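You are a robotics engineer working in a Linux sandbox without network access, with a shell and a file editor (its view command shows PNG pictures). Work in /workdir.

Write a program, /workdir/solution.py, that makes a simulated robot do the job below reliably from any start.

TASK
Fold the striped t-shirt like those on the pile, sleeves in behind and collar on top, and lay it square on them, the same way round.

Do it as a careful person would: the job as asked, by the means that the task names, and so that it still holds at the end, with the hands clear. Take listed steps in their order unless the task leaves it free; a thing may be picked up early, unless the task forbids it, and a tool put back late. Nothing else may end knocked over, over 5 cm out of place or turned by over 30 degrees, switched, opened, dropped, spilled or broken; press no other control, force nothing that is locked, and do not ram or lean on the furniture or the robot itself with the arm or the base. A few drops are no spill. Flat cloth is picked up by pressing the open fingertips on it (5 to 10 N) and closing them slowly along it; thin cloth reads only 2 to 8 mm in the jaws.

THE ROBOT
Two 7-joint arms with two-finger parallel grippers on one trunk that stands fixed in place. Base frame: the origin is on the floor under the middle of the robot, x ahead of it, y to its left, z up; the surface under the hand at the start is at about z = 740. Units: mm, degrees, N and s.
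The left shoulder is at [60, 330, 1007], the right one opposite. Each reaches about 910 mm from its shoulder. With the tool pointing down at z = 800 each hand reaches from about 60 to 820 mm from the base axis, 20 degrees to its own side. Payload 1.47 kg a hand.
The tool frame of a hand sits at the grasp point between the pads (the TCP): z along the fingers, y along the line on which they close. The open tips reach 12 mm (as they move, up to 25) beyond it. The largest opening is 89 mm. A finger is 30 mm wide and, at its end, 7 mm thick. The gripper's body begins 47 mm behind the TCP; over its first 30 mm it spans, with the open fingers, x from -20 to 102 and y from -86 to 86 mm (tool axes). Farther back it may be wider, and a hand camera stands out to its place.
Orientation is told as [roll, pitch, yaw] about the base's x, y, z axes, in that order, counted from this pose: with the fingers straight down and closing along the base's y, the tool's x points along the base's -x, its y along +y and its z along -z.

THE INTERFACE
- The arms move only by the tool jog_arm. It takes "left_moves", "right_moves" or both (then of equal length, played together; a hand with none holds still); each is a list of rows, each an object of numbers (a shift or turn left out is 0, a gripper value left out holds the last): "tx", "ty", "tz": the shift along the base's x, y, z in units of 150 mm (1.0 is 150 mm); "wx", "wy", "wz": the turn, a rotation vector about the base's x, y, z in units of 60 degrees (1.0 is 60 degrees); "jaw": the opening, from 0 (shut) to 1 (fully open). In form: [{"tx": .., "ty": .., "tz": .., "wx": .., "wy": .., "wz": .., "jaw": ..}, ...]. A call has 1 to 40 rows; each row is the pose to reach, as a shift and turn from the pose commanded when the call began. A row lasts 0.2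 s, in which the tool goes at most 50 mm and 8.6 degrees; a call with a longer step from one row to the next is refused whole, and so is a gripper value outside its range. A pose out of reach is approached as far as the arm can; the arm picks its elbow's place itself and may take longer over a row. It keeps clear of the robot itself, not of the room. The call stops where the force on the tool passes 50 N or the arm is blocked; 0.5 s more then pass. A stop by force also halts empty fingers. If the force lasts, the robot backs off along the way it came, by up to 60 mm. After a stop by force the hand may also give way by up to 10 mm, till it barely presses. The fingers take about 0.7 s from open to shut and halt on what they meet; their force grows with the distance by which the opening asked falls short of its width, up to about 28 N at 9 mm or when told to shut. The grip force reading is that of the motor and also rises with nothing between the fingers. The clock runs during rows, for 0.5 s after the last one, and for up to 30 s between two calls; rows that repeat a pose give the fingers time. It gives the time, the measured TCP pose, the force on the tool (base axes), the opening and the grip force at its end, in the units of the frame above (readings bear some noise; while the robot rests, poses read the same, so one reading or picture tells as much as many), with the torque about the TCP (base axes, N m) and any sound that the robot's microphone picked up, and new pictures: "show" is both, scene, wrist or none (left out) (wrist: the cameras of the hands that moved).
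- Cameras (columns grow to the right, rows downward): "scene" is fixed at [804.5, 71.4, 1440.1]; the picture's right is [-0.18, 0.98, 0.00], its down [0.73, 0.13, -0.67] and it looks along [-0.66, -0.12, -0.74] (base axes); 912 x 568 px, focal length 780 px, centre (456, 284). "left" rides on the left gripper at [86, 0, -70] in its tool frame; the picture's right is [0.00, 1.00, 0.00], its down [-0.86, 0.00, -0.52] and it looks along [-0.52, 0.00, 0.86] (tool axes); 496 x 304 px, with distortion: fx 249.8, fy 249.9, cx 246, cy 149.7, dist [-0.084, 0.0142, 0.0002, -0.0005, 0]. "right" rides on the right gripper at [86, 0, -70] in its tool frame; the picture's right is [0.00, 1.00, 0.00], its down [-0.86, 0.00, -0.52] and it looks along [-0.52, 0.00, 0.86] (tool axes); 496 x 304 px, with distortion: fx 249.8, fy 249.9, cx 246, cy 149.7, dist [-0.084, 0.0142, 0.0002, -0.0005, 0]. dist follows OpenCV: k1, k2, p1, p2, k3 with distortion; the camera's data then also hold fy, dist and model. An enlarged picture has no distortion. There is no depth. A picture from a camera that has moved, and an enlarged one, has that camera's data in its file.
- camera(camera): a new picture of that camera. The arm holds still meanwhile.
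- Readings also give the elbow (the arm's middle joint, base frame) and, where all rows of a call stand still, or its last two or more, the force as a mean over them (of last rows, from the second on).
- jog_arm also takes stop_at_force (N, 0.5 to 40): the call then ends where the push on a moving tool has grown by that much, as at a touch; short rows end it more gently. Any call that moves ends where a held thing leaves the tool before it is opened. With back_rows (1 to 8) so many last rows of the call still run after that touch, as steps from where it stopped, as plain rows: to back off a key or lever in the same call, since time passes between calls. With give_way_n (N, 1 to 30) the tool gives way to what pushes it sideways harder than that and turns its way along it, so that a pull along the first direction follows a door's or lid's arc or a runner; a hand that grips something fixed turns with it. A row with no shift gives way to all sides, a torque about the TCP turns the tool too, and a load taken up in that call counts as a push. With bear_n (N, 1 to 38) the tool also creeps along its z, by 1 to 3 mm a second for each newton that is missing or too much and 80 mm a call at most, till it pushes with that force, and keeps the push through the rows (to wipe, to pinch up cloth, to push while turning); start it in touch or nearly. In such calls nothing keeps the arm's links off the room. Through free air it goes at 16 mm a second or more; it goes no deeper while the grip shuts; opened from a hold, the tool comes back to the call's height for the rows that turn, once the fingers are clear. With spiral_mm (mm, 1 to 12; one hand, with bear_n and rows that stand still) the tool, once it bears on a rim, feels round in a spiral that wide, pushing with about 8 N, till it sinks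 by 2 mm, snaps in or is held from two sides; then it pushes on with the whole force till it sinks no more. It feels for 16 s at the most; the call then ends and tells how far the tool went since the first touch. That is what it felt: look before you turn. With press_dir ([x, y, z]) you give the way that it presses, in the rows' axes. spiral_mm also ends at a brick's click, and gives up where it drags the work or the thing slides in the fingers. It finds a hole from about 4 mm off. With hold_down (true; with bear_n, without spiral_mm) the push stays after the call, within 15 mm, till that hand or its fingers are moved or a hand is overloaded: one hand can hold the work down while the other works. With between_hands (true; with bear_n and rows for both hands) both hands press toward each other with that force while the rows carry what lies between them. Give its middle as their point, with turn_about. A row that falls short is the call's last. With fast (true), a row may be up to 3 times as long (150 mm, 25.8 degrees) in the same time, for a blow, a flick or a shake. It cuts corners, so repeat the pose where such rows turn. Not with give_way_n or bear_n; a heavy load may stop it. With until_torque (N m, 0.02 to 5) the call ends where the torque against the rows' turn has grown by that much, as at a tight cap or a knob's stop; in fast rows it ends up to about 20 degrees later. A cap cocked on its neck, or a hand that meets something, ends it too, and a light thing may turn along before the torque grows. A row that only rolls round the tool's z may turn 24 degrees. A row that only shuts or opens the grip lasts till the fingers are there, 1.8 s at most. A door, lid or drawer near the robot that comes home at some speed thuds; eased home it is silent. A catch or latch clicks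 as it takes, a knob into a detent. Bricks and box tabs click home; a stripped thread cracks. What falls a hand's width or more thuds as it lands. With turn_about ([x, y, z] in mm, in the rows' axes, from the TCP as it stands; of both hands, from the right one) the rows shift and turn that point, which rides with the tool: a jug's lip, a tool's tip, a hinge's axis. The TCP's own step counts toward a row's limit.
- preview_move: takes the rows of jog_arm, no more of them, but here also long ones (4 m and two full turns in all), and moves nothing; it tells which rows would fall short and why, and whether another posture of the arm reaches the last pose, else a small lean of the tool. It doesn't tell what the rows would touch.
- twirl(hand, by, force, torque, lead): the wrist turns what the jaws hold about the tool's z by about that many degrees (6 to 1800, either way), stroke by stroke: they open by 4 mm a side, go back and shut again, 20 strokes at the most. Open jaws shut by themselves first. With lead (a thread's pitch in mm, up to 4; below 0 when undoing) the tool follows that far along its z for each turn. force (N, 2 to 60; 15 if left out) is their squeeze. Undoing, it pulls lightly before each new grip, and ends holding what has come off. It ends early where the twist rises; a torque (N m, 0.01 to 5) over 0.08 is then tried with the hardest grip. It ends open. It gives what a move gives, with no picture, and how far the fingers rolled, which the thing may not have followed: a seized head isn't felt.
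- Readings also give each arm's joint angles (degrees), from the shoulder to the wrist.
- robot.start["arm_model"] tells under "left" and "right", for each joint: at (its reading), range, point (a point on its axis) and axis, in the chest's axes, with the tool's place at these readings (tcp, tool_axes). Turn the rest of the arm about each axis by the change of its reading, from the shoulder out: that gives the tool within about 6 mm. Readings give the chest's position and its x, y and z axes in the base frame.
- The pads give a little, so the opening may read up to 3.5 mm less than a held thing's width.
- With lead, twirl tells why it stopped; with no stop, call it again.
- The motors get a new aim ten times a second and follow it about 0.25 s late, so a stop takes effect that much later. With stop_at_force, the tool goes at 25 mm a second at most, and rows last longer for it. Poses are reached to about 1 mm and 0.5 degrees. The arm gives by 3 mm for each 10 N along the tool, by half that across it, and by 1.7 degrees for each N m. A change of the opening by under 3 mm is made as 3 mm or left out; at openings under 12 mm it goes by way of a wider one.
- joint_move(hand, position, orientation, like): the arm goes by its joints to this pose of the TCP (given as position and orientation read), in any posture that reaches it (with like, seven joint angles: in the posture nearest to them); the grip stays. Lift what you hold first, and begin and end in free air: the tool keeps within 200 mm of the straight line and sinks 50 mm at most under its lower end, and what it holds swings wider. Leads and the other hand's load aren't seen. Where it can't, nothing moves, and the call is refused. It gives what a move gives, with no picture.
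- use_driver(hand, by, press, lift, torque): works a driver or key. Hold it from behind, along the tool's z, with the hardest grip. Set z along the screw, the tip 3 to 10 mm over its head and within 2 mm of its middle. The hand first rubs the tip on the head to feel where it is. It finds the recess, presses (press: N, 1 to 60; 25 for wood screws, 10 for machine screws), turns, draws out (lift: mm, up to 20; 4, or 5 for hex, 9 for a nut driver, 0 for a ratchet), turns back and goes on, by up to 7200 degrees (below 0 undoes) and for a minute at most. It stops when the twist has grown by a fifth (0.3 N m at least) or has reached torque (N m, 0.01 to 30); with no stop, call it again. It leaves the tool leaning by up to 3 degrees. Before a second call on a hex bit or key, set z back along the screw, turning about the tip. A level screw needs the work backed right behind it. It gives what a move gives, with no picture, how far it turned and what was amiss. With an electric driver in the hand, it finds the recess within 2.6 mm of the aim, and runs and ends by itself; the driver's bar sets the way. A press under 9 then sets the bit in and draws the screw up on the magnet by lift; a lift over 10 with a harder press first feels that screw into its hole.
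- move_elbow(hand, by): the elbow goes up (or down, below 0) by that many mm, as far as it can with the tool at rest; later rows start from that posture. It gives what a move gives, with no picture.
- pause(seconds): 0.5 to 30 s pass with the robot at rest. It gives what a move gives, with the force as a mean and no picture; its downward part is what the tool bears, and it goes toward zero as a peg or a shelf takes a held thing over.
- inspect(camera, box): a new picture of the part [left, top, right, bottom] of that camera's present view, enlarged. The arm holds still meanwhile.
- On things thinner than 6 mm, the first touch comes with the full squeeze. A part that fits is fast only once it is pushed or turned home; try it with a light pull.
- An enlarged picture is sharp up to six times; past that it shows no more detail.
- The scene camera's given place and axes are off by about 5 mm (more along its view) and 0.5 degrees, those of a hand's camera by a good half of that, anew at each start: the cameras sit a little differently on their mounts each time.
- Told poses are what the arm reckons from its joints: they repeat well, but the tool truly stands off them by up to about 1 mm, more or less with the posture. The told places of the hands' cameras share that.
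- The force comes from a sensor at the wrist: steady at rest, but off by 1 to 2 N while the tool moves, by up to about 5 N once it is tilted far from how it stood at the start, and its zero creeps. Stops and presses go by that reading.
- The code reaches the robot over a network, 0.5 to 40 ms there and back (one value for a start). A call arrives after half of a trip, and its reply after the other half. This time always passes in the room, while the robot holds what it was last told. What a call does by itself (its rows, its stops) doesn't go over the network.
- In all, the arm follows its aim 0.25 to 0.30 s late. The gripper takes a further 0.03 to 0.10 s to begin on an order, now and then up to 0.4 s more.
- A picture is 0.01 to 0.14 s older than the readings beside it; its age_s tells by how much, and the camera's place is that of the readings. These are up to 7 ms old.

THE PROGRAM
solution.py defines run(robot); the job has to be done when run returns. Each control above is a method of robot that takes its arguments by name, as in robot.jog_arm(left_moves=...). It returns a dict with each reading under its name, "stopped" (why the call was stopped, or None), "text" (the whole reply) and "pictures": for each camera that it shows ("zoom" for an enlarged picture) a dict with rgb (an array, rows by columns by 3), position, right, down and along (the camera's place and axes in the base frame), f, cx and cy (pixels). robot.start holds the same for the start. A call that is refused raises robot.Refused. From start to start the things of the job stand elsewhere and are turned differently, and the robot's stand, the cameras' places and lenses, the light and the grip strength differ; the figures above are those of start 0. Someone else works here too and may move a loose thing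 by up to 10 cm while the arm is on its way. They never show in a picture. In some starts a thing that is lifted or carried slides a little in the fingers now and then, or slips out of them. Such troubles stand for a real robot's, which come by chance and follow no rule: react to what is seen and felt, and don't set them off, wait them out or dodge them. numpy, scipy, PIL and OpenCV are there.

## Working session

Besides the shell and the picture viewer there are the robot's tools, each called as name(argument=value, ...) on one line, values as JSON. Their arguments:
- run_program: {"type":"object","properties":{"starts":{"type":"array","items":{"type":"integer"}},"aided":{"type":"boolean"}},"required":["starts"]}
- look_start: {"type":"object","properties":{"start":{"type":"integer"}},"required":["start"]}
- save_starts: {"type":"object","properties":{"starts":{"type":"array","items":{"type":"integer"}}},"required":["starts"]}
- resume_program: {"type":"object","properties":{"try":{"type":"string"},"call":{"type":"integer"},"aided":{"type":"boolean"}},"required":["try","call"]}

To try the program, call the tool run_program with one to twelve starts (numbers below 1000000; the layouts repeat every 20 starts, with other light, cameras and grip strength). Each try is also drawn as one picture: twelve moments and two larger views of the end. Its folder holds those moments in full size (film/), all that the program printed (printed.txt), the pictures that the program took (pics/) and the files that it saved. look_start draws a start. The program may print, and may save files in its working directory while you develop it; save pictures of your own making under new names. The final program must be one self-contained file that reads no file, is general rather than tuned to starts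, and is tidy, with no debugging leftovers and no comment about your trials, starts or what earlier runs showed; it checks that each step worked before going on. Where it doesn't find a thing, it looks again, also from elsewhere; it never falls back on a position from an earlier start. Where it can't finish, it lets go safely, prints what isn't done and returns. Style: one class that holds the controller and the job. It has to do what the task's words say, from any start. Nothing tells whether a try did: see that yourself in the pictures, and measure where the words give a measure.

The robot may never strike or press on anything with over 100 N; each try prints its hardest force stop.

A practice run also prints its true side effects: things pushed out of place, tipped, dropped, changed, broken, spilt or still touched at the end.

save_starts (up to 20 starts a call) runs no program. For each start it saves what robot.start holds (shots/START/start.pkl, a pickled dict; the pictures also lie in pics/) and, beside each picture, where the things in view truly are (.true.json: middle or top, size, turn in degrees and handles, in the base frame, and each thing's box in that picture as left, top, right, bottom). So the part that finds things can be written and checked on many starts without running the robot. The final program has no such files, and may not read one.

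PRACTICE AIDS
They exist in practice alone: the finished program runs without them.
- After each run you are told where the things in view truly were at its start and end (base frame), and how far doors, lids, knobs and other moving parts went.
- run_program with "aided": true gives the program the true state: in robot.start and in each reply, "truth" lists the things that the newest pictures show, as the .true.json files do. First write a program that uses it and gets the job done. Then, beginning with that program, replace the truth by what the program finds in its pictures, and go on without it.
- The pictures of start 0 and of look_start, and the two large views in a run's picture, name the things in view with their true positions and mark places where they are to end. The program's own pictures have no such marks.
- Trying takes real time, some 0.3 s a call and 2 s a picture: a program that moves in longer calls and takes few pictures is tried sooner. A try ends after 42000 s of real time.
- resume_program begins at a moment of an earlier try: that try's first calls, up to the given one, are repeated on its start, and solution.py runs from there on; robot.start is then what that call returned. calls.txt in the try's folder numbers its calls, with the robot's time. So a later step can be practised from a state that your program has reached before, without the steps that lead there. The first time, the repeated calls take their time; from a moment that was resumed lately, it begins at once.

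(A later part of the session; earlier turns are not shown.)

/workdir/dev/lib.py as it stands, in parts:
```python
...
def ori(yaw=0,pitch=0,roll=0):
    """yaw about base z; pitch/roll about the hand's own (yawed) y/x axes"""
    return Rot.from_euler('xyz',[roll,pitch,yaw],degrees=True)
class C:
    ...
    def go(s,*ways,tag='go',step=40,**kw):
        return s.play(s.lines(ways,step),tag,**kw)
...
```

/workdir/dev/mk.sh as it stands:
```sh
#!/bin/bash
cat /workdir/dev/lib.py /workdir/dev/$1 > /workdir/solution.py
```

```bash
cd /workdir/runs/003_start0 && ls . pics film && cat calls.txt | cut -c1-200 && grep -v '^\(left\|right\|chest\)' printed.txt | cut -c1-600
```

```text
.:
calls.txt
film
film.png
pics
printed.txt
solution.py

film:
00_0s.png
01_0s.png
02_7s.png
03_7s.png
04_7s.png
05_7s.png
06_13s.png
07_13s.png
08_13s.png
09_13s.png
10_17s.png
11_17s.png

pics:
000_left.json
000_left.png
000_right.json
000_right.png
000_scene.json
000_scene.png
002_zoom.json
002_zoom.png
003_zoom.json
003_zoom.png
1 1.4 s jog_arm
2 1.4 s inspect
3 1.4 s inspect
4 4.1 s jog_arm
5 7.1 s jog_arm
6 8.2 s jog_arm
7 10.1 s jog_arm
8 11.3 s jog_arm
9 12.9 s jog_arm
10 14.0 s jog_arm
11 15.7 s jog_arm
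12 16.8 s jog_arm
[{'name': 'striped t-shirt', 'centre': [461.0, -4.0, 742.0], 'corners': [[267.0, 112.0, 742.0], [292.0, -156.0, 744.0], [568.0, -204.0, 743.0], [528.0, 212.0, 743.0]], 'top_z': 749.0, 'own_corners': [[267.0, 112.0, 742.0], [292.0, -156.0, 744.0], [568.0, -204.0, 743.0], [528.0, 212.0, 743.0]], 'lies_open': 1.0, 'neck': [621.0, 11.0, 742.0]}, {'name': 'folded striped t-shirt', 'centre': [414.0, -357.0, 770.0], 'size': [163.0, 178.0, 20.0], 'yaw': -104.0, 'tilt': 0, 'foot_top_z': [760.0, 780.0]}, {'name': 'folded striped t-shirt', 'centre': [422.0, -363.0, 750.0], 'size': [163.0, 178.0, 20.0], '
go         t=1.4 real=3 stop=None
      l [400.3, 199.8, 1099.8] [0.1, -0.1, 0.1] F [0.2, -0.2, -0.1] gap 89.0 0.1
      r [399.5, -330.3, 1000.2] [0.1, -0.1, 0.1] F [0.0, 0.2, 0.0] gap 89.0 0.1
zoom left (305, 496, 3) real=4
[{'name': 'striped t-shirt', 'centre': [461.0, -4.0, 742.0], 'corners': [[267.0, 112.0, 742.0], [292.0, -156.0, 744.0], [568.0, -204.0, 743.0], [528.0, 212.0, 743.0]], 'top_z': 749.0, 'own_corners': [[267.0, 112.0, 742.0], [292.0, -156.0, 744.0], [568.0, -204.0, 743.0], [528.0, 212.0, 743.0]], 'lies_open': 1.0, 'neck': [621.0, 11.0, 742.0]}]
{'position': array([ 313.8,  199.7, 1169.9]), 'right': array([-0.0023,  1.    ,  0.0027]), 'down': array([8.561e-01, 6.000e-04, 5.168e-01]), 'along': array([ 0.5168,  0.0034, -0.8561]), 'f': 224.6, 'cx': 245.1, 'cy': 150.2, 'age_s': 0.026}
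zoom right (305, 496, 3) real=5
[{'name': 'striped t-shirt', 'centre': [461.0, -4.0, 742.0], 'corners': [[267.0, 112.0, 742.0], [292.0, -156.0, 744.0], [568.0, -204.0, 743.0], [528.0, 212.0, 743.0]], 'top_z': 749.0, 'own_corners': [[267.0, 112.0, 742.0], [292.0, -156.0, 744.0], [568.0, -204.0, 743.0], [528.0, 212.0, 743.0]], 'lies_open': 1.0, 'neck': [621.0, 11.0, 742.0]}]
go         t=4.1 real=12 stop=None
      l [399.9, 300.1, 772.1] [0.0, 0.1, -0.1] F [0.2, 0.1, -0.1] gap 89.0 0.1
      r [400.0, -330.2, 1000.2] [0.0, 0.0, 0.0] F [0.0, -0.1, 0.0] gap 89.0 0.1
touch 1.0  t=7.1 real=21 stop=stopped in row 12 (left hand): the force on the tool changed by as much as was asked; the commanded pose now lies on the row's line, as far along as the tool got
      l [400.0, 299.7, 752.4] [0.0, 0.0, -0.1] F [0.2, -0.1, 0.4] gap 89.0 0.0
      r [400.0, -330.2, 1000.2] [0.0, 0.0, 0.0] F [-0.1, 0.0, 0.1] gap 89.0 0.1
t: 7.1
stopped in row 12 (left hand): the force on the tool changed by as much as was asked; the commanded pose now lies on the row's line, as far along as the tool got
go         t=8.2 real=26 stop=None
      l [399.8, 299.6, 771.8] [0.0, -0.1, 0.0] F [0.2, 0.1, -0.2] gap 53.8 0.0
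      r [400.0, -330.2, 1000.2] [0.0, 0.0, 0.0] F [-0.1, 0.1, 0.2] gap 89.0 0.0
touch 0.6  t=10.1 real=31 stop=stopped in row 7 (left hand): the force on the tool changed by as much as was asked; the commanded pose now lies on the row's line, as far along as the tool got
      l [400.2, 299.5, 762.5] [0.0, 0.0, 0.0] F [0.0, -0.2, 0.4] gap 53.8 0.0
      r [399.9, -330.2, 1000.2] [0.0, 0.0, 0.0] F [-0.1, 0.3, 0.1] gap 89.0 0.0
t: 10.1
stopped in row 7 (left hand): the force on the tool changed by as much as was asked; the commanded pose now lies on the row's line, as far along as the tool got
go         t=11.3 real=33 stop=None
      l [399.5, 300.8, 771.2] [0.0, 0.0, 0.0] F [-0.1, 0.2, -0.2] gap 26.9 0.1
      r [400.0, -330.2, 1000.2] [0.0, 0.0, 0.0] F [0.0, 0.1, 0.2] gap 89.0 0.1
touch 0.3  t=12.9 real=37 stop=stopped in row 5 (left hand): the force on the tool changed by as much as was asked; the commanded pose now lies on the row's line, as far along as the tool got
      l [399.6, 300.5, 765.2] [0.0, 0.0, 0.0] F [0.1, -0.1, 0.6] gap 26.9 0.1
      r [399.9, -330.2, 1000.2] [0.0, 0.0, 0.0] F [-0.1, 0.2, -0.1] gap 89.0 0.0
t: 12.9
stopped in row 5 (left hand): the force on the tool changed by as much as was asked; the commanded pose now lies on the row's line, as far along as the tool got
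go         t=14.0 real=39 stop=None
      l [399.6, 300.7, 772.1] [0.0, 0.0, 0.0] F [0.0, -0.1, -0.1] gap 0.0 22.6
      r [400.0, -330.2, 1000.2] [0.0, 0.0, 0.0] F [-0.1, 0.0, 0.1] gap 89.0 0.1
touch 0.0  t=15.7 real=43 stop=stopped in row 6 (left hand): the force on the tool changed by as much as was asked; the commanded pose now lies on the row's line, as far along as the tool got
      l [400.0, 300.6, 764.5] [0.0, 0.0, 0.0] F [0.4, -0.4, 0.6] gap 0.0 23.2
      r [399.9, -330.2, 1000.2] [0.0, 0.0, 0.0] F [0.0, 0.1, 0.0] gap 89.0 0.1
t: 15.7
stopped in row 6 (left hand): the force on the tool changed by as much as was asked; the commanded pose now lies on the row's line, as far along as the tool got
go         t=16.8 real=46 stop=None
      l [399.4, 299.7, 849.9] [0.0, -0.1, 0.0] F [0.0, 0.0, 0.1] gap 89.0 0.1
      r [399.9, -330.1, 1000.3] [0.0, 0.0, 0.0] F [-0.3, 0.2, 0.2] gap 89.0 0.1
```

View /workdir/runs/003_start0/film.png

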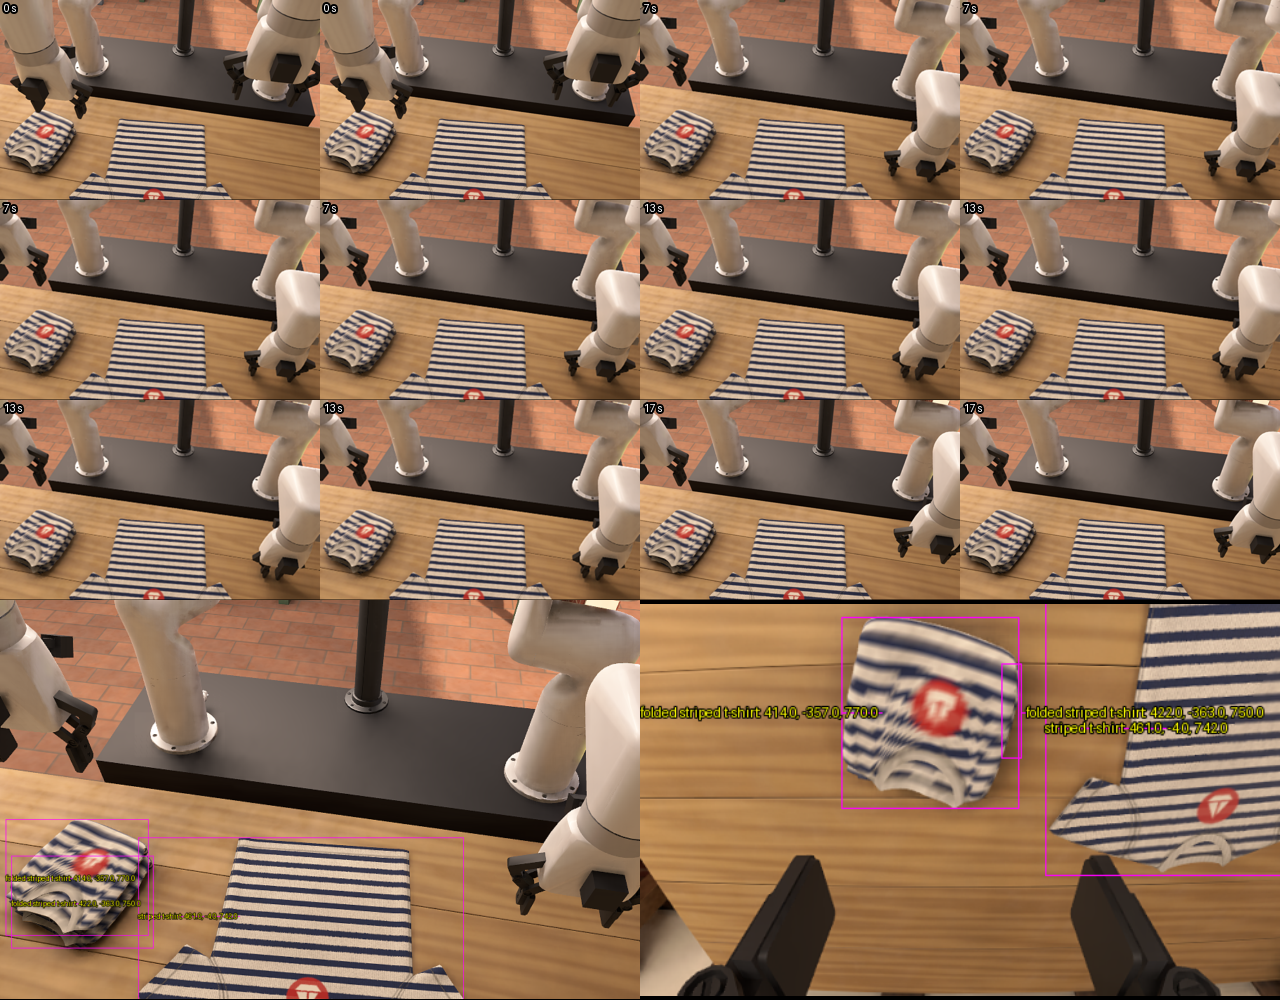

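```bash
cd /workdir && cat >> dev/lib.py <<'E'
def shirt_frame(truth):
    t=[t for t in truth if t['name']=='striped t-shirt'][0]
    c=np.array(t['own_corners']); hem=(c[0]+c[1])[:2]/2; d=np.array(t['neck'][:2])-hem; a=np.arctan2(d[1],d[0])
    U=np.array([np.cos(a),np.sin(a),0]); V=np.array([-np.sin(a),np.cos(a),0]); O=np.array([*hem,740.])
    return (lambda u,v,z=0: O+u*U+v*V+[0,0,z]),np.degrees(a)
def pics(c,*cams):
    for k in cams:
        r=c.r.camera(camera=k)
    if 'truth' in r: print([ {k:v for k,v in t.items() if k not in('box','corners')} for t in r['truth'] if t['name']=='striped t-shirt'])
E
cat > dev/e2.py <<'E'
def run(robot):
    c=C(robot)
    P,a=shirt_frame(robot.start['truth'])
    q=ori(a); j=.45
    uL,uR=285,25
    c.go(dict(left=(P(uL,160,150),q,j),right=(P(uR,0,150),q,j)),dict(left=(P(uL,81,40),),right=(P(uR,81,40),)))
    c.go(dict(left=(P(uL,81,28),),right=(P(uR,81,28),)),dict(rows=3),bear_n=7,tag='bear')
    pics(c,'left','right')
    c.go(dict(left=(None,None,0),right=(None,None,0),rows=8),dict(rows=2),bear_n=7,tag='pinch')
    pics(c,'left','right','scene')
    c.go(dict(left=(P(uL,75,80),),right=(P(uR,75,80),)),step=15,tag='lift')
    pics(c,'left','right','scene')
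    c.go(dict(left=(P(uL,30,165),),right=(P(uR,30,165),)),step=15,tag='lift')
    pics(c,'left','right','scene')
    c.go(dict(left=(P(uL,70,80),),right=(P(uR,70,80),)),dict(left=(P(uL,105,32),),right=(P(uR,105,32),)),step=15,tag='lay')
    pics(c,'left','right','scene')
    c.go(dict(left=(None,None,.4),right=(None,None,.4),rows=4),dict(left=(P(uL,105,100),),right=(P(uR,105,100),)),step=20,tag='open')
    c.go(dict(left=(P(uL,250,200),),right=(P(60,0,300),)))
    pics(c,'right','scene')
E
dev/mk.sh e2.py
```

```text
(no output)
```

run_program(starts=[18], aided=true)

```text
start 18: the program ran to its end; ended at 25 s after 24 calls; force stops 0; side effects: none; picture: runs/004_start18/film.png
truly, at the start (base frame, mm): striped t-shirt middle [450.0, 54.0, 742.0], its own corners (two of the hem, then the upper outer ends) [[253.0, 164.0, 742.0], [287.0, -103.0, 744.0], [564.0, -143.0, 743.0], [511.0, 272.0, 743.0]], the middle of its top edge [610.0, 74.0, 742.0], 100% lying open; folded striped t-shirt middle [444.0, -358.0, 770.0], turned -93.0 degrees; folded striped t-shirt middle [452.0, -358.0, 750.0], turned -95.0 degrees
truly, at the end (base frame, mm): striped t-shirt middle [445.0, 84.0, 746.0], its own corners (two of the hem, then the upper outer ends) [[257.0, 169.0, 742.0], [282.0, -49.0, 743.0], [556.0, -85.0, 741.0], [498.0, 115.0, 741.0]], the middle of its top edge [599.0, 127.0, 751.0], 78% lying open; wicker basket middle [820.0, 490.0, 805.0], turned -87.0 degrees
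'own_corners': [[255.0, 162.0, 743.0], [285.0, -97.0, 744.0], [561.0, -142.0, 743.0], [513.0, 272.0, 743.0]], 'lies_open': 1.0, 'neck': [611.0, 74.0, 742.0]}]
pinch      t=13.6 real=174 stop=None
      l [544.3, 146.5, 766.7] [0.0, -0.4, 7.4] F [-0.5, 0.8, 6.9] gap 5.7 5.9
      r [285.9, 115.2, 766.9] [0.3, 0.0, 7.4] F [0.5, 0.6, 6.7] gap 4.8 5.0
[{'name': 'striped t-shirt', 'centre': [451.0, 64.0, 743.0], 'top_z': 763.0, 'own_corners': [[258.0, 143.0, 742.0], [285.0, -82.0, 745.0], [562.0, -125.0, 743.0], [520.0, 255.0, 743.0]], 'lies_open': 0.95, 'neck': [610.0, 92.0, 742.0]}]
lift       t=14.9 real=199 stop=None
      l [541.0, 141.6, 815.9] [0.2, -0.2, 7.5] F [-0.4, 0.3, -0.4] gap 5.1 5.6
      r [283.9, 106.3, 815.7] [0.0, 0.1, 7.5] F [0.8, 0.3, -0.6] gap 4.8 5.0
[{'name': 'striped t-shirt', 'centre': [449.0, 64.0, 757.0], 'top_z': 811.0, 'own_corners': [[258.0, 112.0, 763.0], [284.0, -75.0, 745.0], [562.0, -113.0, 743.0], [517.0, 226.0, 741.0]], 'lies_open': 0.83, 'neck': [606.0, 102.0, 751.0]}]
lift       t=16.9 real=229 stop=None
      l [546.7, 96.6, 901.2] [0.2, -0.1, 7.4] F [0.1, 0.0, -0.2] gap 5.1 5.0
      r [289.5, 61.8, 900.5] [0.0, 0.2, 7.5] F [0.6, -0.1, -0.8] gap 4.8 4.8
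[{'name': 'striped t-shirt', 'centre': [450.0, 51.0, 806.0], 'top_z': 896.0, 'own_corners': [[264.0, 66.0, 848.0], [280.0, -46.0, 744.0], [557.0, -88.0, 743.0], [529.0, 108.0, 768.0]], 'lies_open': 0.5, 'neck': [607.0, 84.0, 816.0]}]
lay        t=19.7 real=271 stop=None
      l [538.3, 170.7, 769.9] [0.0, -0.2, 7.4] F [-1.0, -1.0, 4.4] gap 5.1 5.2
      r [280.5, 136.8, 769.3] [0.0, 0.1, 7.4] F [0.7, -0.1, 3.4] gap 4.8 5.1
[{'name': 'striped t-shirt', 'centre': [445.0, 88.0, 745.0], 'top_z': 767.0, 'own_corners': [[261.0, 153.0, 741.0], [277.0, -41.0, 745.0], [555.0, -85.0, 743.0], [503.0, 123.0, 741.0]], 'lies_open': 0.74, 'neck': [600.0, 131.0, 742.0]}]
open       t=22.9 real=318 stop=None
      l [536.8, 171.5, 835.6] [0.1, -0.1, 7.4] F [0.3, 0.2, -0.3] gap 35.1 0.0
      r [280.7, 135.5, 836.1] [0.0, 0.0, 7.4] F [0.1, -0.3, -0.4] gap 36.0 0.1
go         t=24.7 real=321 stop=None
      l [518.9, 315.9, 936.3] [-0.1, -0.1, 7.4] F [0.0, 0.1, 0.3] gap 35.1 0.1
      r [327.3, 36.4, 1035.9] [0.0, 0.0, 7.5] F [-0.6, 0.5, -0.2] gap 36.0 0.0
[{'name': 'striped t-shirt', 'centre': [445.0, 84.0, 746.0], 'top_z': 768.0, 'own_corners': [[257.0, 169.0, 742.0], [282.0, -49.0, 743.0], [556.0, -85.0, 741.0], [498.0, 115.0, 741.0]], 'lies_open': 0.78, 'neck': [599.0, 127.0, 751.0]}]
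```

```bash
cd /workdir && cat > dev/mont.py <<'E'
import sys,glob,cv2,numpy as np,os
def mont(files,out,cols=3,w=496,h=304):
    ims=[]
    for f in files:
        im=cv2.resize(cv2.imread(f),(w,h),interpolation=cv2.INTER_AREA)
        cv2.putText(im,os.path.basename(f)[:-4],(5,18),0,.55,(0,255,255),2); ims.append(im)
    while len(ims)%cols: ims.append(np.zeros_like(ims[0]))
    cv2.imwrite(out,np.vstack([np.hstack(ims[i:i+cols]) for i in range(0,len(ims),cols)]))
if __name__=='__main__':
    run=sorted(glob.glob('/workdir/runs/%s*'%sys.argv[1]))[-1]
    lo=int(sys.argv[2]) if len(sys.argv)>2 else 1
    hi=int(sys.argv[3]) if len(sys.argv)>3 else 999
    files=[f for f in sorted(glob.glob(run+'/pics/*.png')) if os.path.basename(f)[:3].isdigit() and lo<=int(os.path.basename(f)[:3])<=hi]
    print(len(files)); mont(files,'/workdir/dev/view.png')
E
python3 dev/mont.py 004; cat runs/004_start18/calls.txt; head -30 runs/004_start18/printed.txt | cut -c1-250
```

```text
16
1 3.0 s jog_arm
2 4.8 s jog_arm
3 4.8 s camera
4 4.8 s camera
5 13.6 s jog_arm
6 13.6 s camera
7 13.6 s camera
8 13.6 s camera
9 14.9 s jog_arm
10 14.9 s camera
11 14.9 s camera
12 15.0 s camera
13 16.9 s jog_arm
14 16.9 s camera
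15 16.9 s camera
16 16.9 s camera
17 19.7 s jog_arm
18 19.7 s camera
19 19.7 s camera
20 19.7 s camera
21 22.9 s jog_arm
22 24.7 s jog_arm
23 24.7 s camera
24 24.7 s camera
go         t=3.0 real=6 stop=None
      l [542.9, 146.2, 780.1] [0.0, 0.0, 7.3] F [0.5, 0.1, 0.2] gap 40.5 0.2
      r [284.7, 114.1, 779.6] [-0.1, 0.0, 7.3] F [-0.2, 0.4, 0.0] gap 40.5 0.2
bear       t=4.8 real=31 stop=None
      l [543.6, 146.4, 766.0] [-0.1, -0.2, 7.3] F [-1.5, 1.0, 8.3] gap 40.5 0.4
      r [285.7, 115.5, 766.2] [0.2, -0.2, 7.3] F [0.0, -0.1, 7.4] gap 40.5 1.7
[{'name': 'striped t-shirt', 'centre': [451.0, 55.0, 742.0], 'top_z': 749.0, 'own_corners': [[255.0, 162.0, 743.0], [285.0, -97.0, 744.0], [561.0, -142.0, 743.0], [513.0, 272.0, 743.0]], 'lies_open': 1.0, 'neck': [611.0, 74.0, 742.0]}]
pinch      t=13.6 real=174 stop=None
      l [544.3, 146.5, 766.7] [0.0, -0.4, 7.4] F [-0.5, 0.8, 6.9] gap 5.7 5.9
      r [285.9, 115.2, 766.9] [0.3, 0.0, 7.4] F [0.5, 0.6, 6.7] gap 4.8 5.0
[{'name': 'striped t-shirt', 'centre': [451.0, 64.0, 743.0], 'top_z': 763.0, 'own_corners': [[258.0, 143.0, 742.0], [285.0, -82.0, 745.0], [562.0, -125.0, 743.0], [520.0, 255.0, 743.0]], 'lies_open': 0.95, 'neck': [610.0, 92.0, 742.0]}]
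lift       t=14.9 real=199 stop=None
      l [541.0, 141.6, 815.9] [0.2, -0.2, 7.5] F [-0.4, 0.3, -0.4] gap 5.1 5.6
      r [283.9, 106.3, 815.7] [0.0, 0.1, 7.5] F [0.8, 0.3, -0.6] gap 4.8 5.0
[{'name': 'striped t-shirt', 'centre': [449.0, 64.0, 757.0], 'top_z': 811.0, 'own_corners': [[258.0, 112.0, 763.0], [284.0, -75.0, 745.0], [562.0, -113.0, 743.0], [517.0, 226.0, 741.0]], 'lies_open': 0.83, 'neck': [606.0, 102.0, 751.0]}]
lift       t=16.9 real=229 stop=None
      l [546.7, 96.6, 901.2] [0.2, -0.1, 7.4] F [0.1, 0.0, -0.2] gap 5.1 5.0
      r [289.5, 61.8, 900.5] [0.0, 0.2, 7.5] F [0.6, -0.1, -0.8] gap 4.8 4.8
[{'name': 'striped t-shirt', 'centre': [450.0, 51.0, 806.0], 'top_z': 896.0, 'own_corners': [[264.0, 66.0, 848.0], [280.0, -46.0, 744.0], [557.0, -88.0, 743.0], [529.0, 108.0, 768.0]], 'lies_open': 0.5, 'neck': [607.0, 84.0, 816.0]}]
lay        t=19.7 real=271 stop=None
      l [538.3, 170.7, 769.9] [0.0, -0.2, 7.4] F [-1.0, -1.0, 4.4] gap 5.1 5.2
      r [280.5, 136.8, 769.3] [0.0, 0.1, 7.4] F [0.7, -0.1, 3.4] gap 4.8 5.1
[{'name': 'striped t-shirt', 'centre': [445.0, 88.0, 745.0], 'top_z': 767.0, 'own_corners': [[261.0, 153.0, 741.0], [277.0, -41.0, 745.0], [555.0, -85.0, 743.0], [503.0, 123.0, 741.0]], 'lies_open': 0.74, 'neck': [600.0, 131.0, 742.0]}]
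open       t=22.9 real=318 stop=None
      l [536.8, 171.5, 835.6] [0.1, -0.1, 7.4] F [0.3, 0.2, -0.3] gap 35.1 0.0
      r [280.7, 135.5, 836.1] [0.0, 0.0, 7.4] F [0.1, -0.3, -0.4] gap 36.0 0.1
go         t=24.7 real=321 stop=None
      l [518.9, 315.9, 936.3] [-0.1, -0.1, 7.4] F [0.0, 0.1, 0.3] gap 35.1 0.1
      r [327.3, 36.4, 1035.9] [0.0, 0.0, 7.5] F [-0.6, 0.5, -0.2] gap 36.0 0.0
[{'name': 'striped t-shirt', 'centre': [445.0, 84.0, 746.0], 'top_z': 768.0, 'own_corners': [[257.0, 169.0, 742.0], [282.0, -49.0, 743.0], [556.0, -85.0, 741.0], [498.0, 115.0, 741.0]], 'lies_open': 0.78, 'neck': [599.0, 127.0, 751.0]}]
```

View /workdir/dev/view.png

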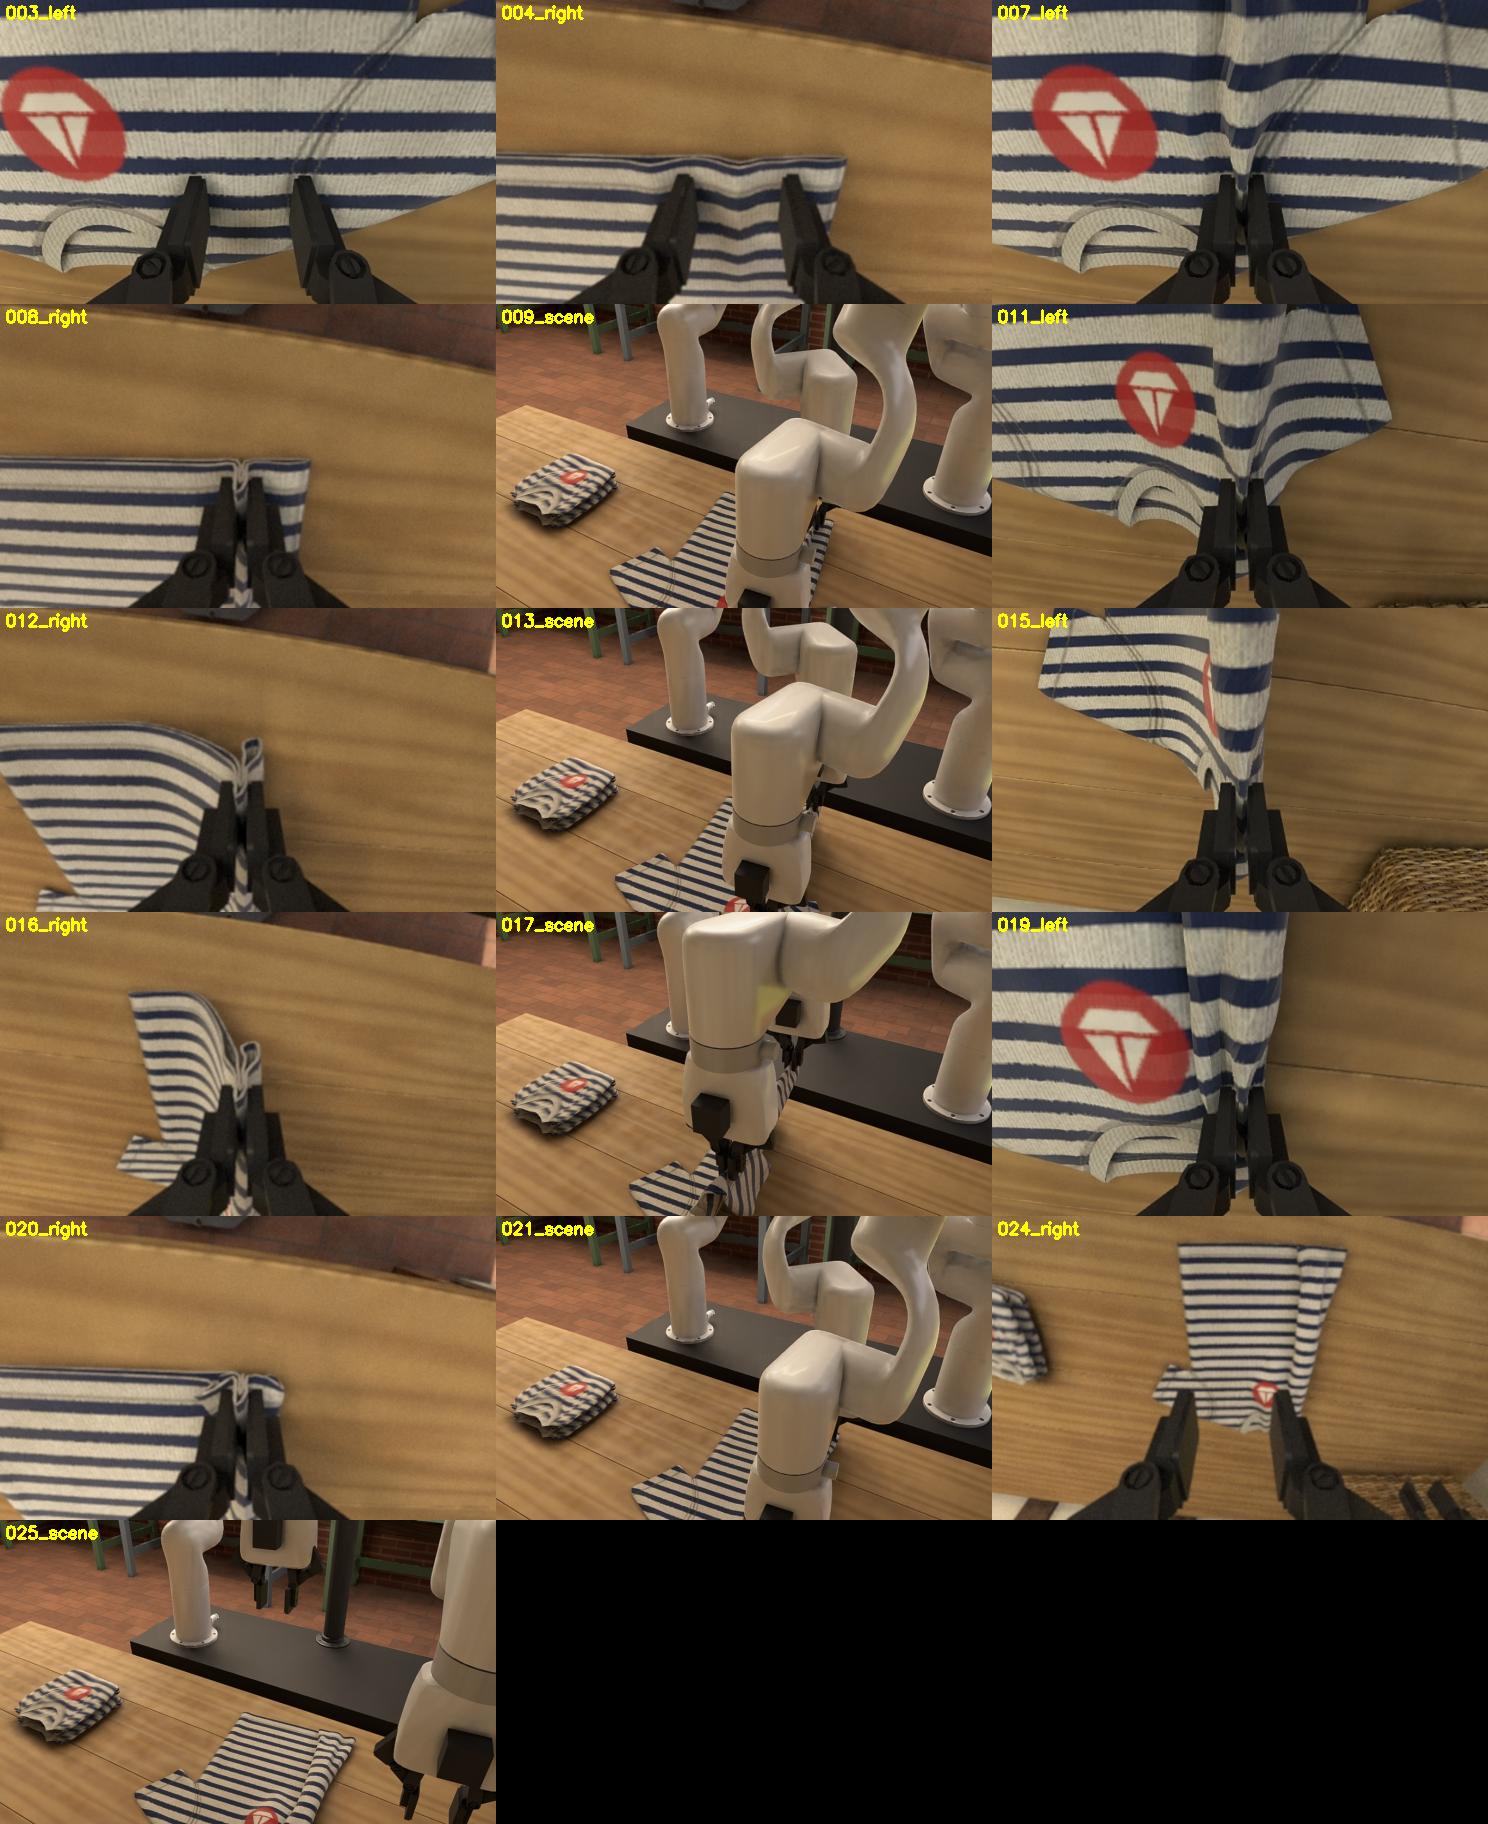

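```bash
cd /workdir && python3 - <<'E'
import cv2,numpy as np
r='runs/004_start18/pics/'
a=cv2.resize(cv2.imread(r+'025_scene.png')[300:568,200:720],None,fx=2.4,fy=2.4,interpolation=cv2.INTER_CUBIC)
b=cv2.resize(cv2.imread(r+'020_right.png')[120:260,150:330],(624,485),interpolation=cv2.INTER_CUBIC)
c=cv2.resize(cv2.imread(r+'012_right.png')[100:240,150:330],(624,485),interpolation=cv2.INTER_CUBIC)
cv2.imwrite('dev/view.png',np.vstack([a,np.hstack([c,b])]))
E
```

```text
(no output)
```

View /workdir/dev/view.png

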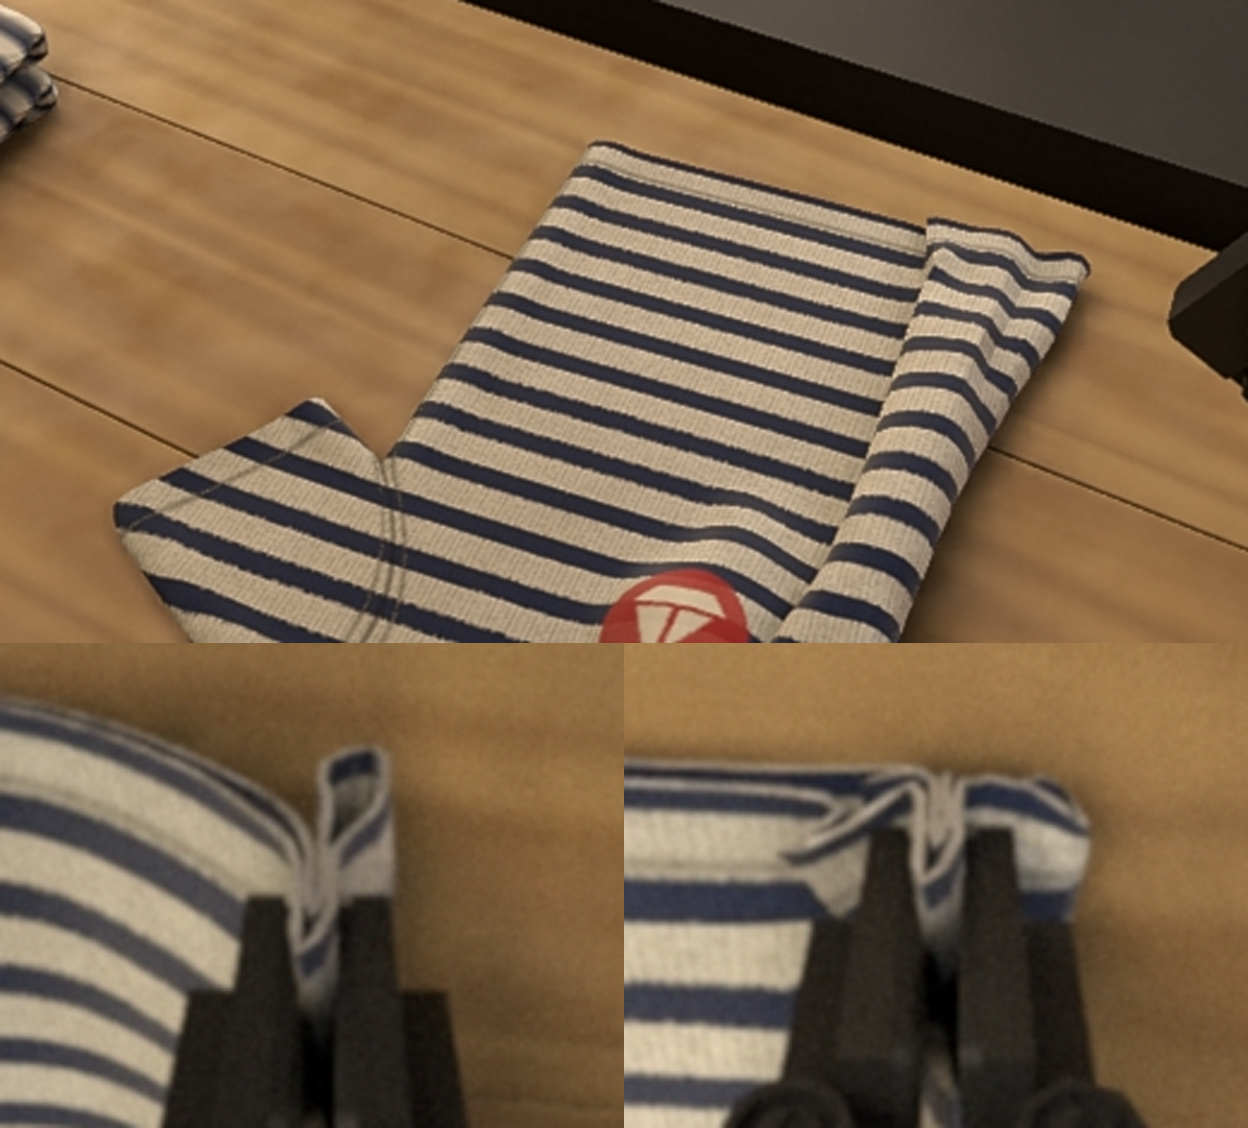

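```bash
cd /workdir && cat >> dev/lib.py <<'E'
def tip(p,q,j=None):
    """TCP pose that puts the fingertips at p"""
    return (np.array(p,float)+q.apply([0,0,25.]),q,j)
def pinch(c,tg,w=40,force=7,clear=8):
    """tg: hand -> (tip point, rot)"""
    c.go({h:tip(p+[0,0,45],q,w/89) for h,(p,q) in tg.items()},{**{h:tip(p+[0,0,clear],q) for h,(p,q) in tg.items()},'step':25},tag='over')
    ways=[{**{h:tip(p+[0,0,2],q) for h,(p,q) in tg.items()},'rows':2},dict(rows=2)]
    for k,g in enumerate([x for x in (50,40,30,22,14) if x<w-4]+[0]):
        ways.append({h:tip(p+[0,0,2+.15*(k%2==0)],q,g/89) for h,(p,q) in tg.items()})
    ways.append(dict(rows=1))
    return c.go(*ways,bear_n=force,tag='pinch')
def sidefold(c,P,a,sg,vf,extra,us=(298,22),top=125,tilt=35,look=False):
    hs=('left','right') if sg>0 else ('right','left')
    q=ori(a)
    pinch(c,{h:(P(u,sg*vf),q) for h,u in zip(hs,us)})
    def W(v,z,t=0,j=None,**k):
        return {**{h:tip(P(u,sg*v,z),ori(a,0,-sg*t),j) for h,u in zip(hs,us)},**k}
    c.go(W(vf-5,15),W(vf-top+10,top),step=25,tag='up')
    if look: pics(c,'left','right')
    c.go(W(vf-top+18,top-10),W(vf-25+extra,32,tilt),W(vf+extra,11,tilt),step=20,tag='down')
    if look: pics(c,'left','right')
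    c.go(W(vf+extra,15,tilt,18/89),W(vf+extra+2,15,tilt),W(vf+extra+30,25,tilt),W(vf+extra+50,80,tilt),step=20,tag='off')
def survey(c,P,a,u=120,v=0,z=300):
    c.go(dict(left=(P(u,v+300,z),ori(a),1),right=(P(u,v,z),ori(a),1)),step=48,tag='survey')
    pics(c,'right','scene')
E
cat > dev/e3.py <<'E'
def run(robot):
    c=C(robot)
    P,a=shirt_frame(robot.start['truth'])
    sidefold(c,P,a,1,84,30)
    survey(c,P,a,v=40)
    t=[t for t in robot.camera(camera='right')['truth'] if t['name']=='striped t-shirt'][0]
    k=np.array(t['own_corners'][1]); V=P(0,1)-P(0,0); sh=(k-P(0,-134.5))@V
    print('shift',sh)
    P2=lambda u,v,z=0:P(u,v+sh,z)
    c.go(dict(left=(P2(22,60,200),ori(a),.45),right=(P2(298,-150,200),ori(a),.45)),step=48)
    sidefold(c,P2,a,-1,84,8,look=True)
    survey(c,P2,a)
E
dev/mk.sh e3.py
```

```text
(no output)
```

run_program(starts=[18], aided=true)

```text
start 18: the program ran to its end; ended at 46 s after 22 calls; force stops 0; side effects: none; picture: runs/005_start18/film.png
truly, at the start (base frame, mm): striped t-shirt middle [450.0, 54.0, 742.0], its own corners (two of the hem, then the upper outer ends) [[253.0, 164.0, 742.0], [287.0, -103.0, 744.0], [564.0, -143.0, 743.0], [511.0, 272.0, 743.0]], the middle of its top edge [610.0, 74.0, 742.0], 100% lying open; folded striped t-shirt middle [444.0, -358.0, 770.0], turned -93.0 degrees; folded striped t-shirt middle [452.0, -358.0, 750.0], turned -95.0 degrees
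truly, at the end (base frame, mm): striped t-shirt middle [446.0, 80.0, 747.0], its own corners (two of the hem, then the upper outer ends) [[262.0, 109.0, 742.0], [273.0, 19.0, 741.0], [536.0, 65.0, 742.0], [535.0, 72.0, 741.0]], the middle of its top edge [602.0, 97.0, 742.0], 60% lying open
 t=22.9 real=437 stop=None
      l [343.9, 383.6, 1036.2] [0.1, 0.2, 7.3] F [0.2, -0.1, 0.1] gap 88.8 0.0
      r [383.7, 83.7, 1036.3] [-0.1, -0.1, 7.1] F [0.1, 0.6, -0.4] gap 88.8 0.1
[{'name': 'striped t-shirt', 'centre': [446.0, 82.0, 744.0], 'top_z': 759.0, 'own_corners': [[260.0, 117.0, 742.0], [280.0, -53.0, 745.0], [558.0, -93.0, 743.0], [533.0, 80.0, 741.0]], 'lies_open': 0.82, 'neck': [602.0, 124.0, 742.0]}]
shift 50.406059044913334
go         t=25.5 real=448 stop=None
      l [276.3, 143.9, 936.1] [0.3, 0.3, 7.4] F [-0.1, 0.2, -0.2] gap 39.9 0.0
      r [577.0, -30.9, 936.7] [-0.2, 0.2, 7.4] F [0.2, 0.1, 0.0] gap 39.9 0.0
over       t=27.6 real=458 stop=None
      l [294.5, 0.8, 769.5] [0.4, 0.3, 7.4] F [-0.3, 0.3, -0.1] gap 39.9 0.1
      r [568.2, 34.6, 769.6] [-0.2, 0.3, 7.4] F [-0.4, 0.3, 0.4] gap 39.9 0.1
pinch      t=35.6 real=673 stop=None
      l [295.9, -0.9, 767.5] [-0.1, 0.2, 7.3] F [0.0, 0.1, 6.8] gap 4.5 28.6
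      r [570.6, 36.2, 767.0] [0.1, -0.1, 7.0] F [-0.1, 0.3, 7.1] gap 4.5 5.3
up         t=38.5 real=766 stop=None
      l [280.1, 115.0, 886.4] [0.2, 0.4, 7.3] F [0.4, 0.2, -0.4] gap 4.5 28.6
      r [554.6, 146.0, 884.8] [-0.2, 0.5, 7.5] F [-0.2, 0.2, -0.3] gap 4.5 5.4
[{'name': 'striped t-shirt', 'centre': [439.0, 135.0, 794.0], 'top_z': 879.0, 'own_corners': [[259.0, 114.0, 742.0], [261.0, 104.0, 835.0], [533.0, 89.0, 768.0], [528.0, 85.0, 762.0]], 'lies_open': 0.27, 'neck': [596.0, 157.0, 793.0]}]
down       t=41.3 real=816 stop=None
      l [297.4, -20.1, 768.1] [35.2, 0.3, 7.6] F [0.1, 0.4, 0.6] gap 4.5 28.3
      r [571.9, 9.7, 765.8] [34.8, 0.2, 7.7] F [-0.6, 0.0, 2.1] gap 4.5 5.0
[{'name': 'striped t-shirt', 'centre': [446.0, 80.0, 747.0], 'top_z': 763.0, 'own_corners': [[262.0, 109.0, 742.0], [272.0, 17.0, 741.0], [536.0, 65.0, 742.0], [535.0, 72.0, 741.0]], 'lies_open': 0.59, 'neck': [602.0, 96.0, 742.0]}]
off        t=43.2 real=841 stop=None
      l [303.8, -69.9, 837.0] [35.2, 0.3, 7.6] F [-0.2, 0.5, -0.3] gap 18.3 0.0
      r [577.8, -39.8, 835.2] [34.7, 0.1, 7.7] F [0.0, 0.0, 1.4] gap 17.7 0.1
survey     t=46.3 real=850 stop=None
      l [342.8, 395.3, 1036.2] [0.4, 0.1, 7.2] F [0.0, -0.2, -0.2] gap 88.8 0.1
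      r [381.5, 93.0, 1034.7] [0.0, 0.4, 7.3] F [0.1, -0.1, 0.0] gap 88.8 0.0
[{'name': 'striped t-shirt', 'centre': [446.0, 80.0, 747.0], 'top_z': 763.0, 'own_corners': [[262.0, 109.0, 742.0], [273.0, 19.0, 741.0], [536.0, 65.0, 742.0], [535.0, 72.0, 741.0]], 'lies_open': 0.6, 'neck': [602.0, 97.0, 742.0]}]
```

```bash
cd /workdir; python3 dev/mont.py 005; cat runs/005*/printed.txt | cut -c1-250
```

```text
9
over       t=3.1 real=14 stop=None
      l [554.9, 151.0, 773.5] [0.1, 0.0, 7.1] F [0.6, 0.5, -0.1] gap 39.6 0.2
      r [281.0, 116.6, 772.5] [-0.3, 0.1, 7.4] F [0.1, -0.6, -0.2] gap 39.6 0.2
pinch      t=11.1 real=230 stop=None
      l [556.4, 150.9, 766.8] [-0.2, -0.4, 7.3] F [-0.2, 0.0, 7.0] gap 3.6 27.4
      r [281.8, 117.9, 767.1] [0.1, -0.1, 7.4] F [-0.1, -0.7, 7.0] gap 4.8 7.5
up         t=13.2 real=279 stop=None
      l [567.7, 38.7, 885.7] [0.1, 0.3, 7.3] F [0.0, 0.3, -0.3] gap 3.6 27.5
      r [295.2, 0.4, 886.6] [0.0, 0.0, 7.4] F [0.2, 0.1, -0.5] gap 4.8 6.8
down       t=18.2 real=395 stop=None
      l [547.4, 196.6, 767.8] [-34.9, 0.4, 7.1] F [-0.4, -0.5, 0.4] gap 3.6 28.1
      r [275.0, 158.8, 767.9] [-35.1, -0.1, 7.0] F [0.4, 0.3, -0.1] gap 4.8 7.0
off        t=20.9 real=429 stop=None
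      l [541.4, 246.1, 837.2] [-34.8, 0.3, 7.1] F [0.0, 0.3, -0.3] gap 17.7 0.0
      r [268.3, 208.9, 837.7] [-34.9, 0.0, 7.3] F [0.1, 0.6, -0.8] gap 17.7 0.0
survey     t=22.9 real=437 stop=None
      l [343.9, 383.6, 1036.2] [0.1, 0.2, 7.3] F [0.2, -0.1, 0.1] gap 88.8 0.0
      r [383.7, 83.7, 1036.3] [-0.1, -0.1, 7.1] F [0.1, 0.6, -0.4] gap 88.8 0.1
[{'name': 'striped t-shirt', 'centre': [446.0, 82.0, 744.0], 'top_z': 759.0, 'own_corners': [[260.0, 117.0, 742.0], [280.0, -53.0, 745.0], [558.0, -93.0, 743.0], [533.0, 80.0, 741.0]], 'lies_open': 0.82, 'neck': [602.0, 124.0, 742.0]}]
shift 50.406059044913334
go         t=25.5 real=448 stop=None
      l [276.3, 143.9, 936.1] [0.3, 0.3, 7.4] F [-0.1, 0.2, -0.2] gap 39.9 0.0
      r [577.0, -30.9, 936.7] [-0.2, 0.2, 7.4] F [0.2, 0.1, 0.0] gap 39.9 0.0
over       t=27.6 real=458 stop=None
      l [294.5, 0.8, 769.5] [0.4, 0.3, 7.4] F [-0.3, 0.3, -0.1] gap 39.9 0.1
      r [568.2, 34.6, 769.6] [-0.2, 0.3, 7.4] F [-0.4, 0.3, 0.4] gap 39.9 0.1
pinch      t=35.6 real=673 stop=None
      l [295.9, -0.9, 767.5] [-0.1, 0.2, 7.3] F [0.0, 0.1, 6.8] gap 4.5 28.6
      r [570.6, 36.2, 767.0] [0.1, -0.1, 7.0] F [-0.1, 0.3, 7.1] gap 4.5 5.3
up         t=38.5 real=766 stop=None
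      l [280.1, 115.0, 886.4] [0.2, 0.4, 7.3] F [0.4, 0.2, -0.4] gap 4.5 28.6
      r [554.6, 146.0, 884.8] [-0.2, 0.5, 7.5] F [-0.2, 0.2, -0.3] gap 4.5 5.4
[{'name': 'striped t-shirt', 'centre': [439.0, 135.0, 794.0], 'top_z': 879.0, 'own_corners': [[259.0, 114.0, 742.0], [261.0, 104.0, 835.0], [533.0, 89.0, 768.0], [528.0, 85.0, 762.0]], 'lies_open': 0.27, 'neck': [596.0, 157.0, 793.0]}]
down       t=41.3 real=816 stop=None
      l [297.4, -20.1, 768.1] [35.2, 0.3, 7.6] F [0.1, 0.4, 0.6] gap 4.5 28.3
      r [571.9, 9.7, 765.8] [34.8, 0.2, 7.7] F [-0.6, 0.0, 2.1] gap 4.5 5.0
[{'name': 'striped t-shirt', 'centre': [446.0, 80.0, 747.0], 'top_z': 763.0, 'own_corners': [[262.0, 109.0, 742.0], [272.0, 17.0, 741.0], [536.0, 65.0, 742.0], [535.0, 72.0, 741.0]], 'lies_open': 0.59, 'neck': [602.0, 96.0, 742.0]}]
off        t=43.2 real=841 stop=None
      l [303.8, -69.9, 837.0] [35.2, 0.3, 7.6] F [-0.2, 0.5, -0.3] gap 18.3 0.0
      r [577.8, -39.8, 835.2] [34.7, 0.1, 7.7] F [0.0, 0.0, 1.4] gap 17.7 0.1
survey     t=46.3 real=850 stop=None
      l [342.8, 395.3, 1036.2] [0.4, 0.1, 7.2] F [0.0, -0.2, -0.2] gap 88.8 0.1
      r [381.5, 93.0, 1034.7] [0.0, 0.4, 7.3] F [0.1, -0.1, 0.0] gap 88.8 0.0
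[{'name': 'striped t-shirt', 'centre': [446.0, 80.0, 747.0], 'top_z': 763.0, 'own_corners': [[262.0, 109.0, 742.0], [273.0, 19.0, 741.0], [536.0, 65.0, 742.0], [535.0, 72.0, 741.0]], 'lies_open': 0.6, 'neck': [602.0, 97.0, 742.0]}]
```

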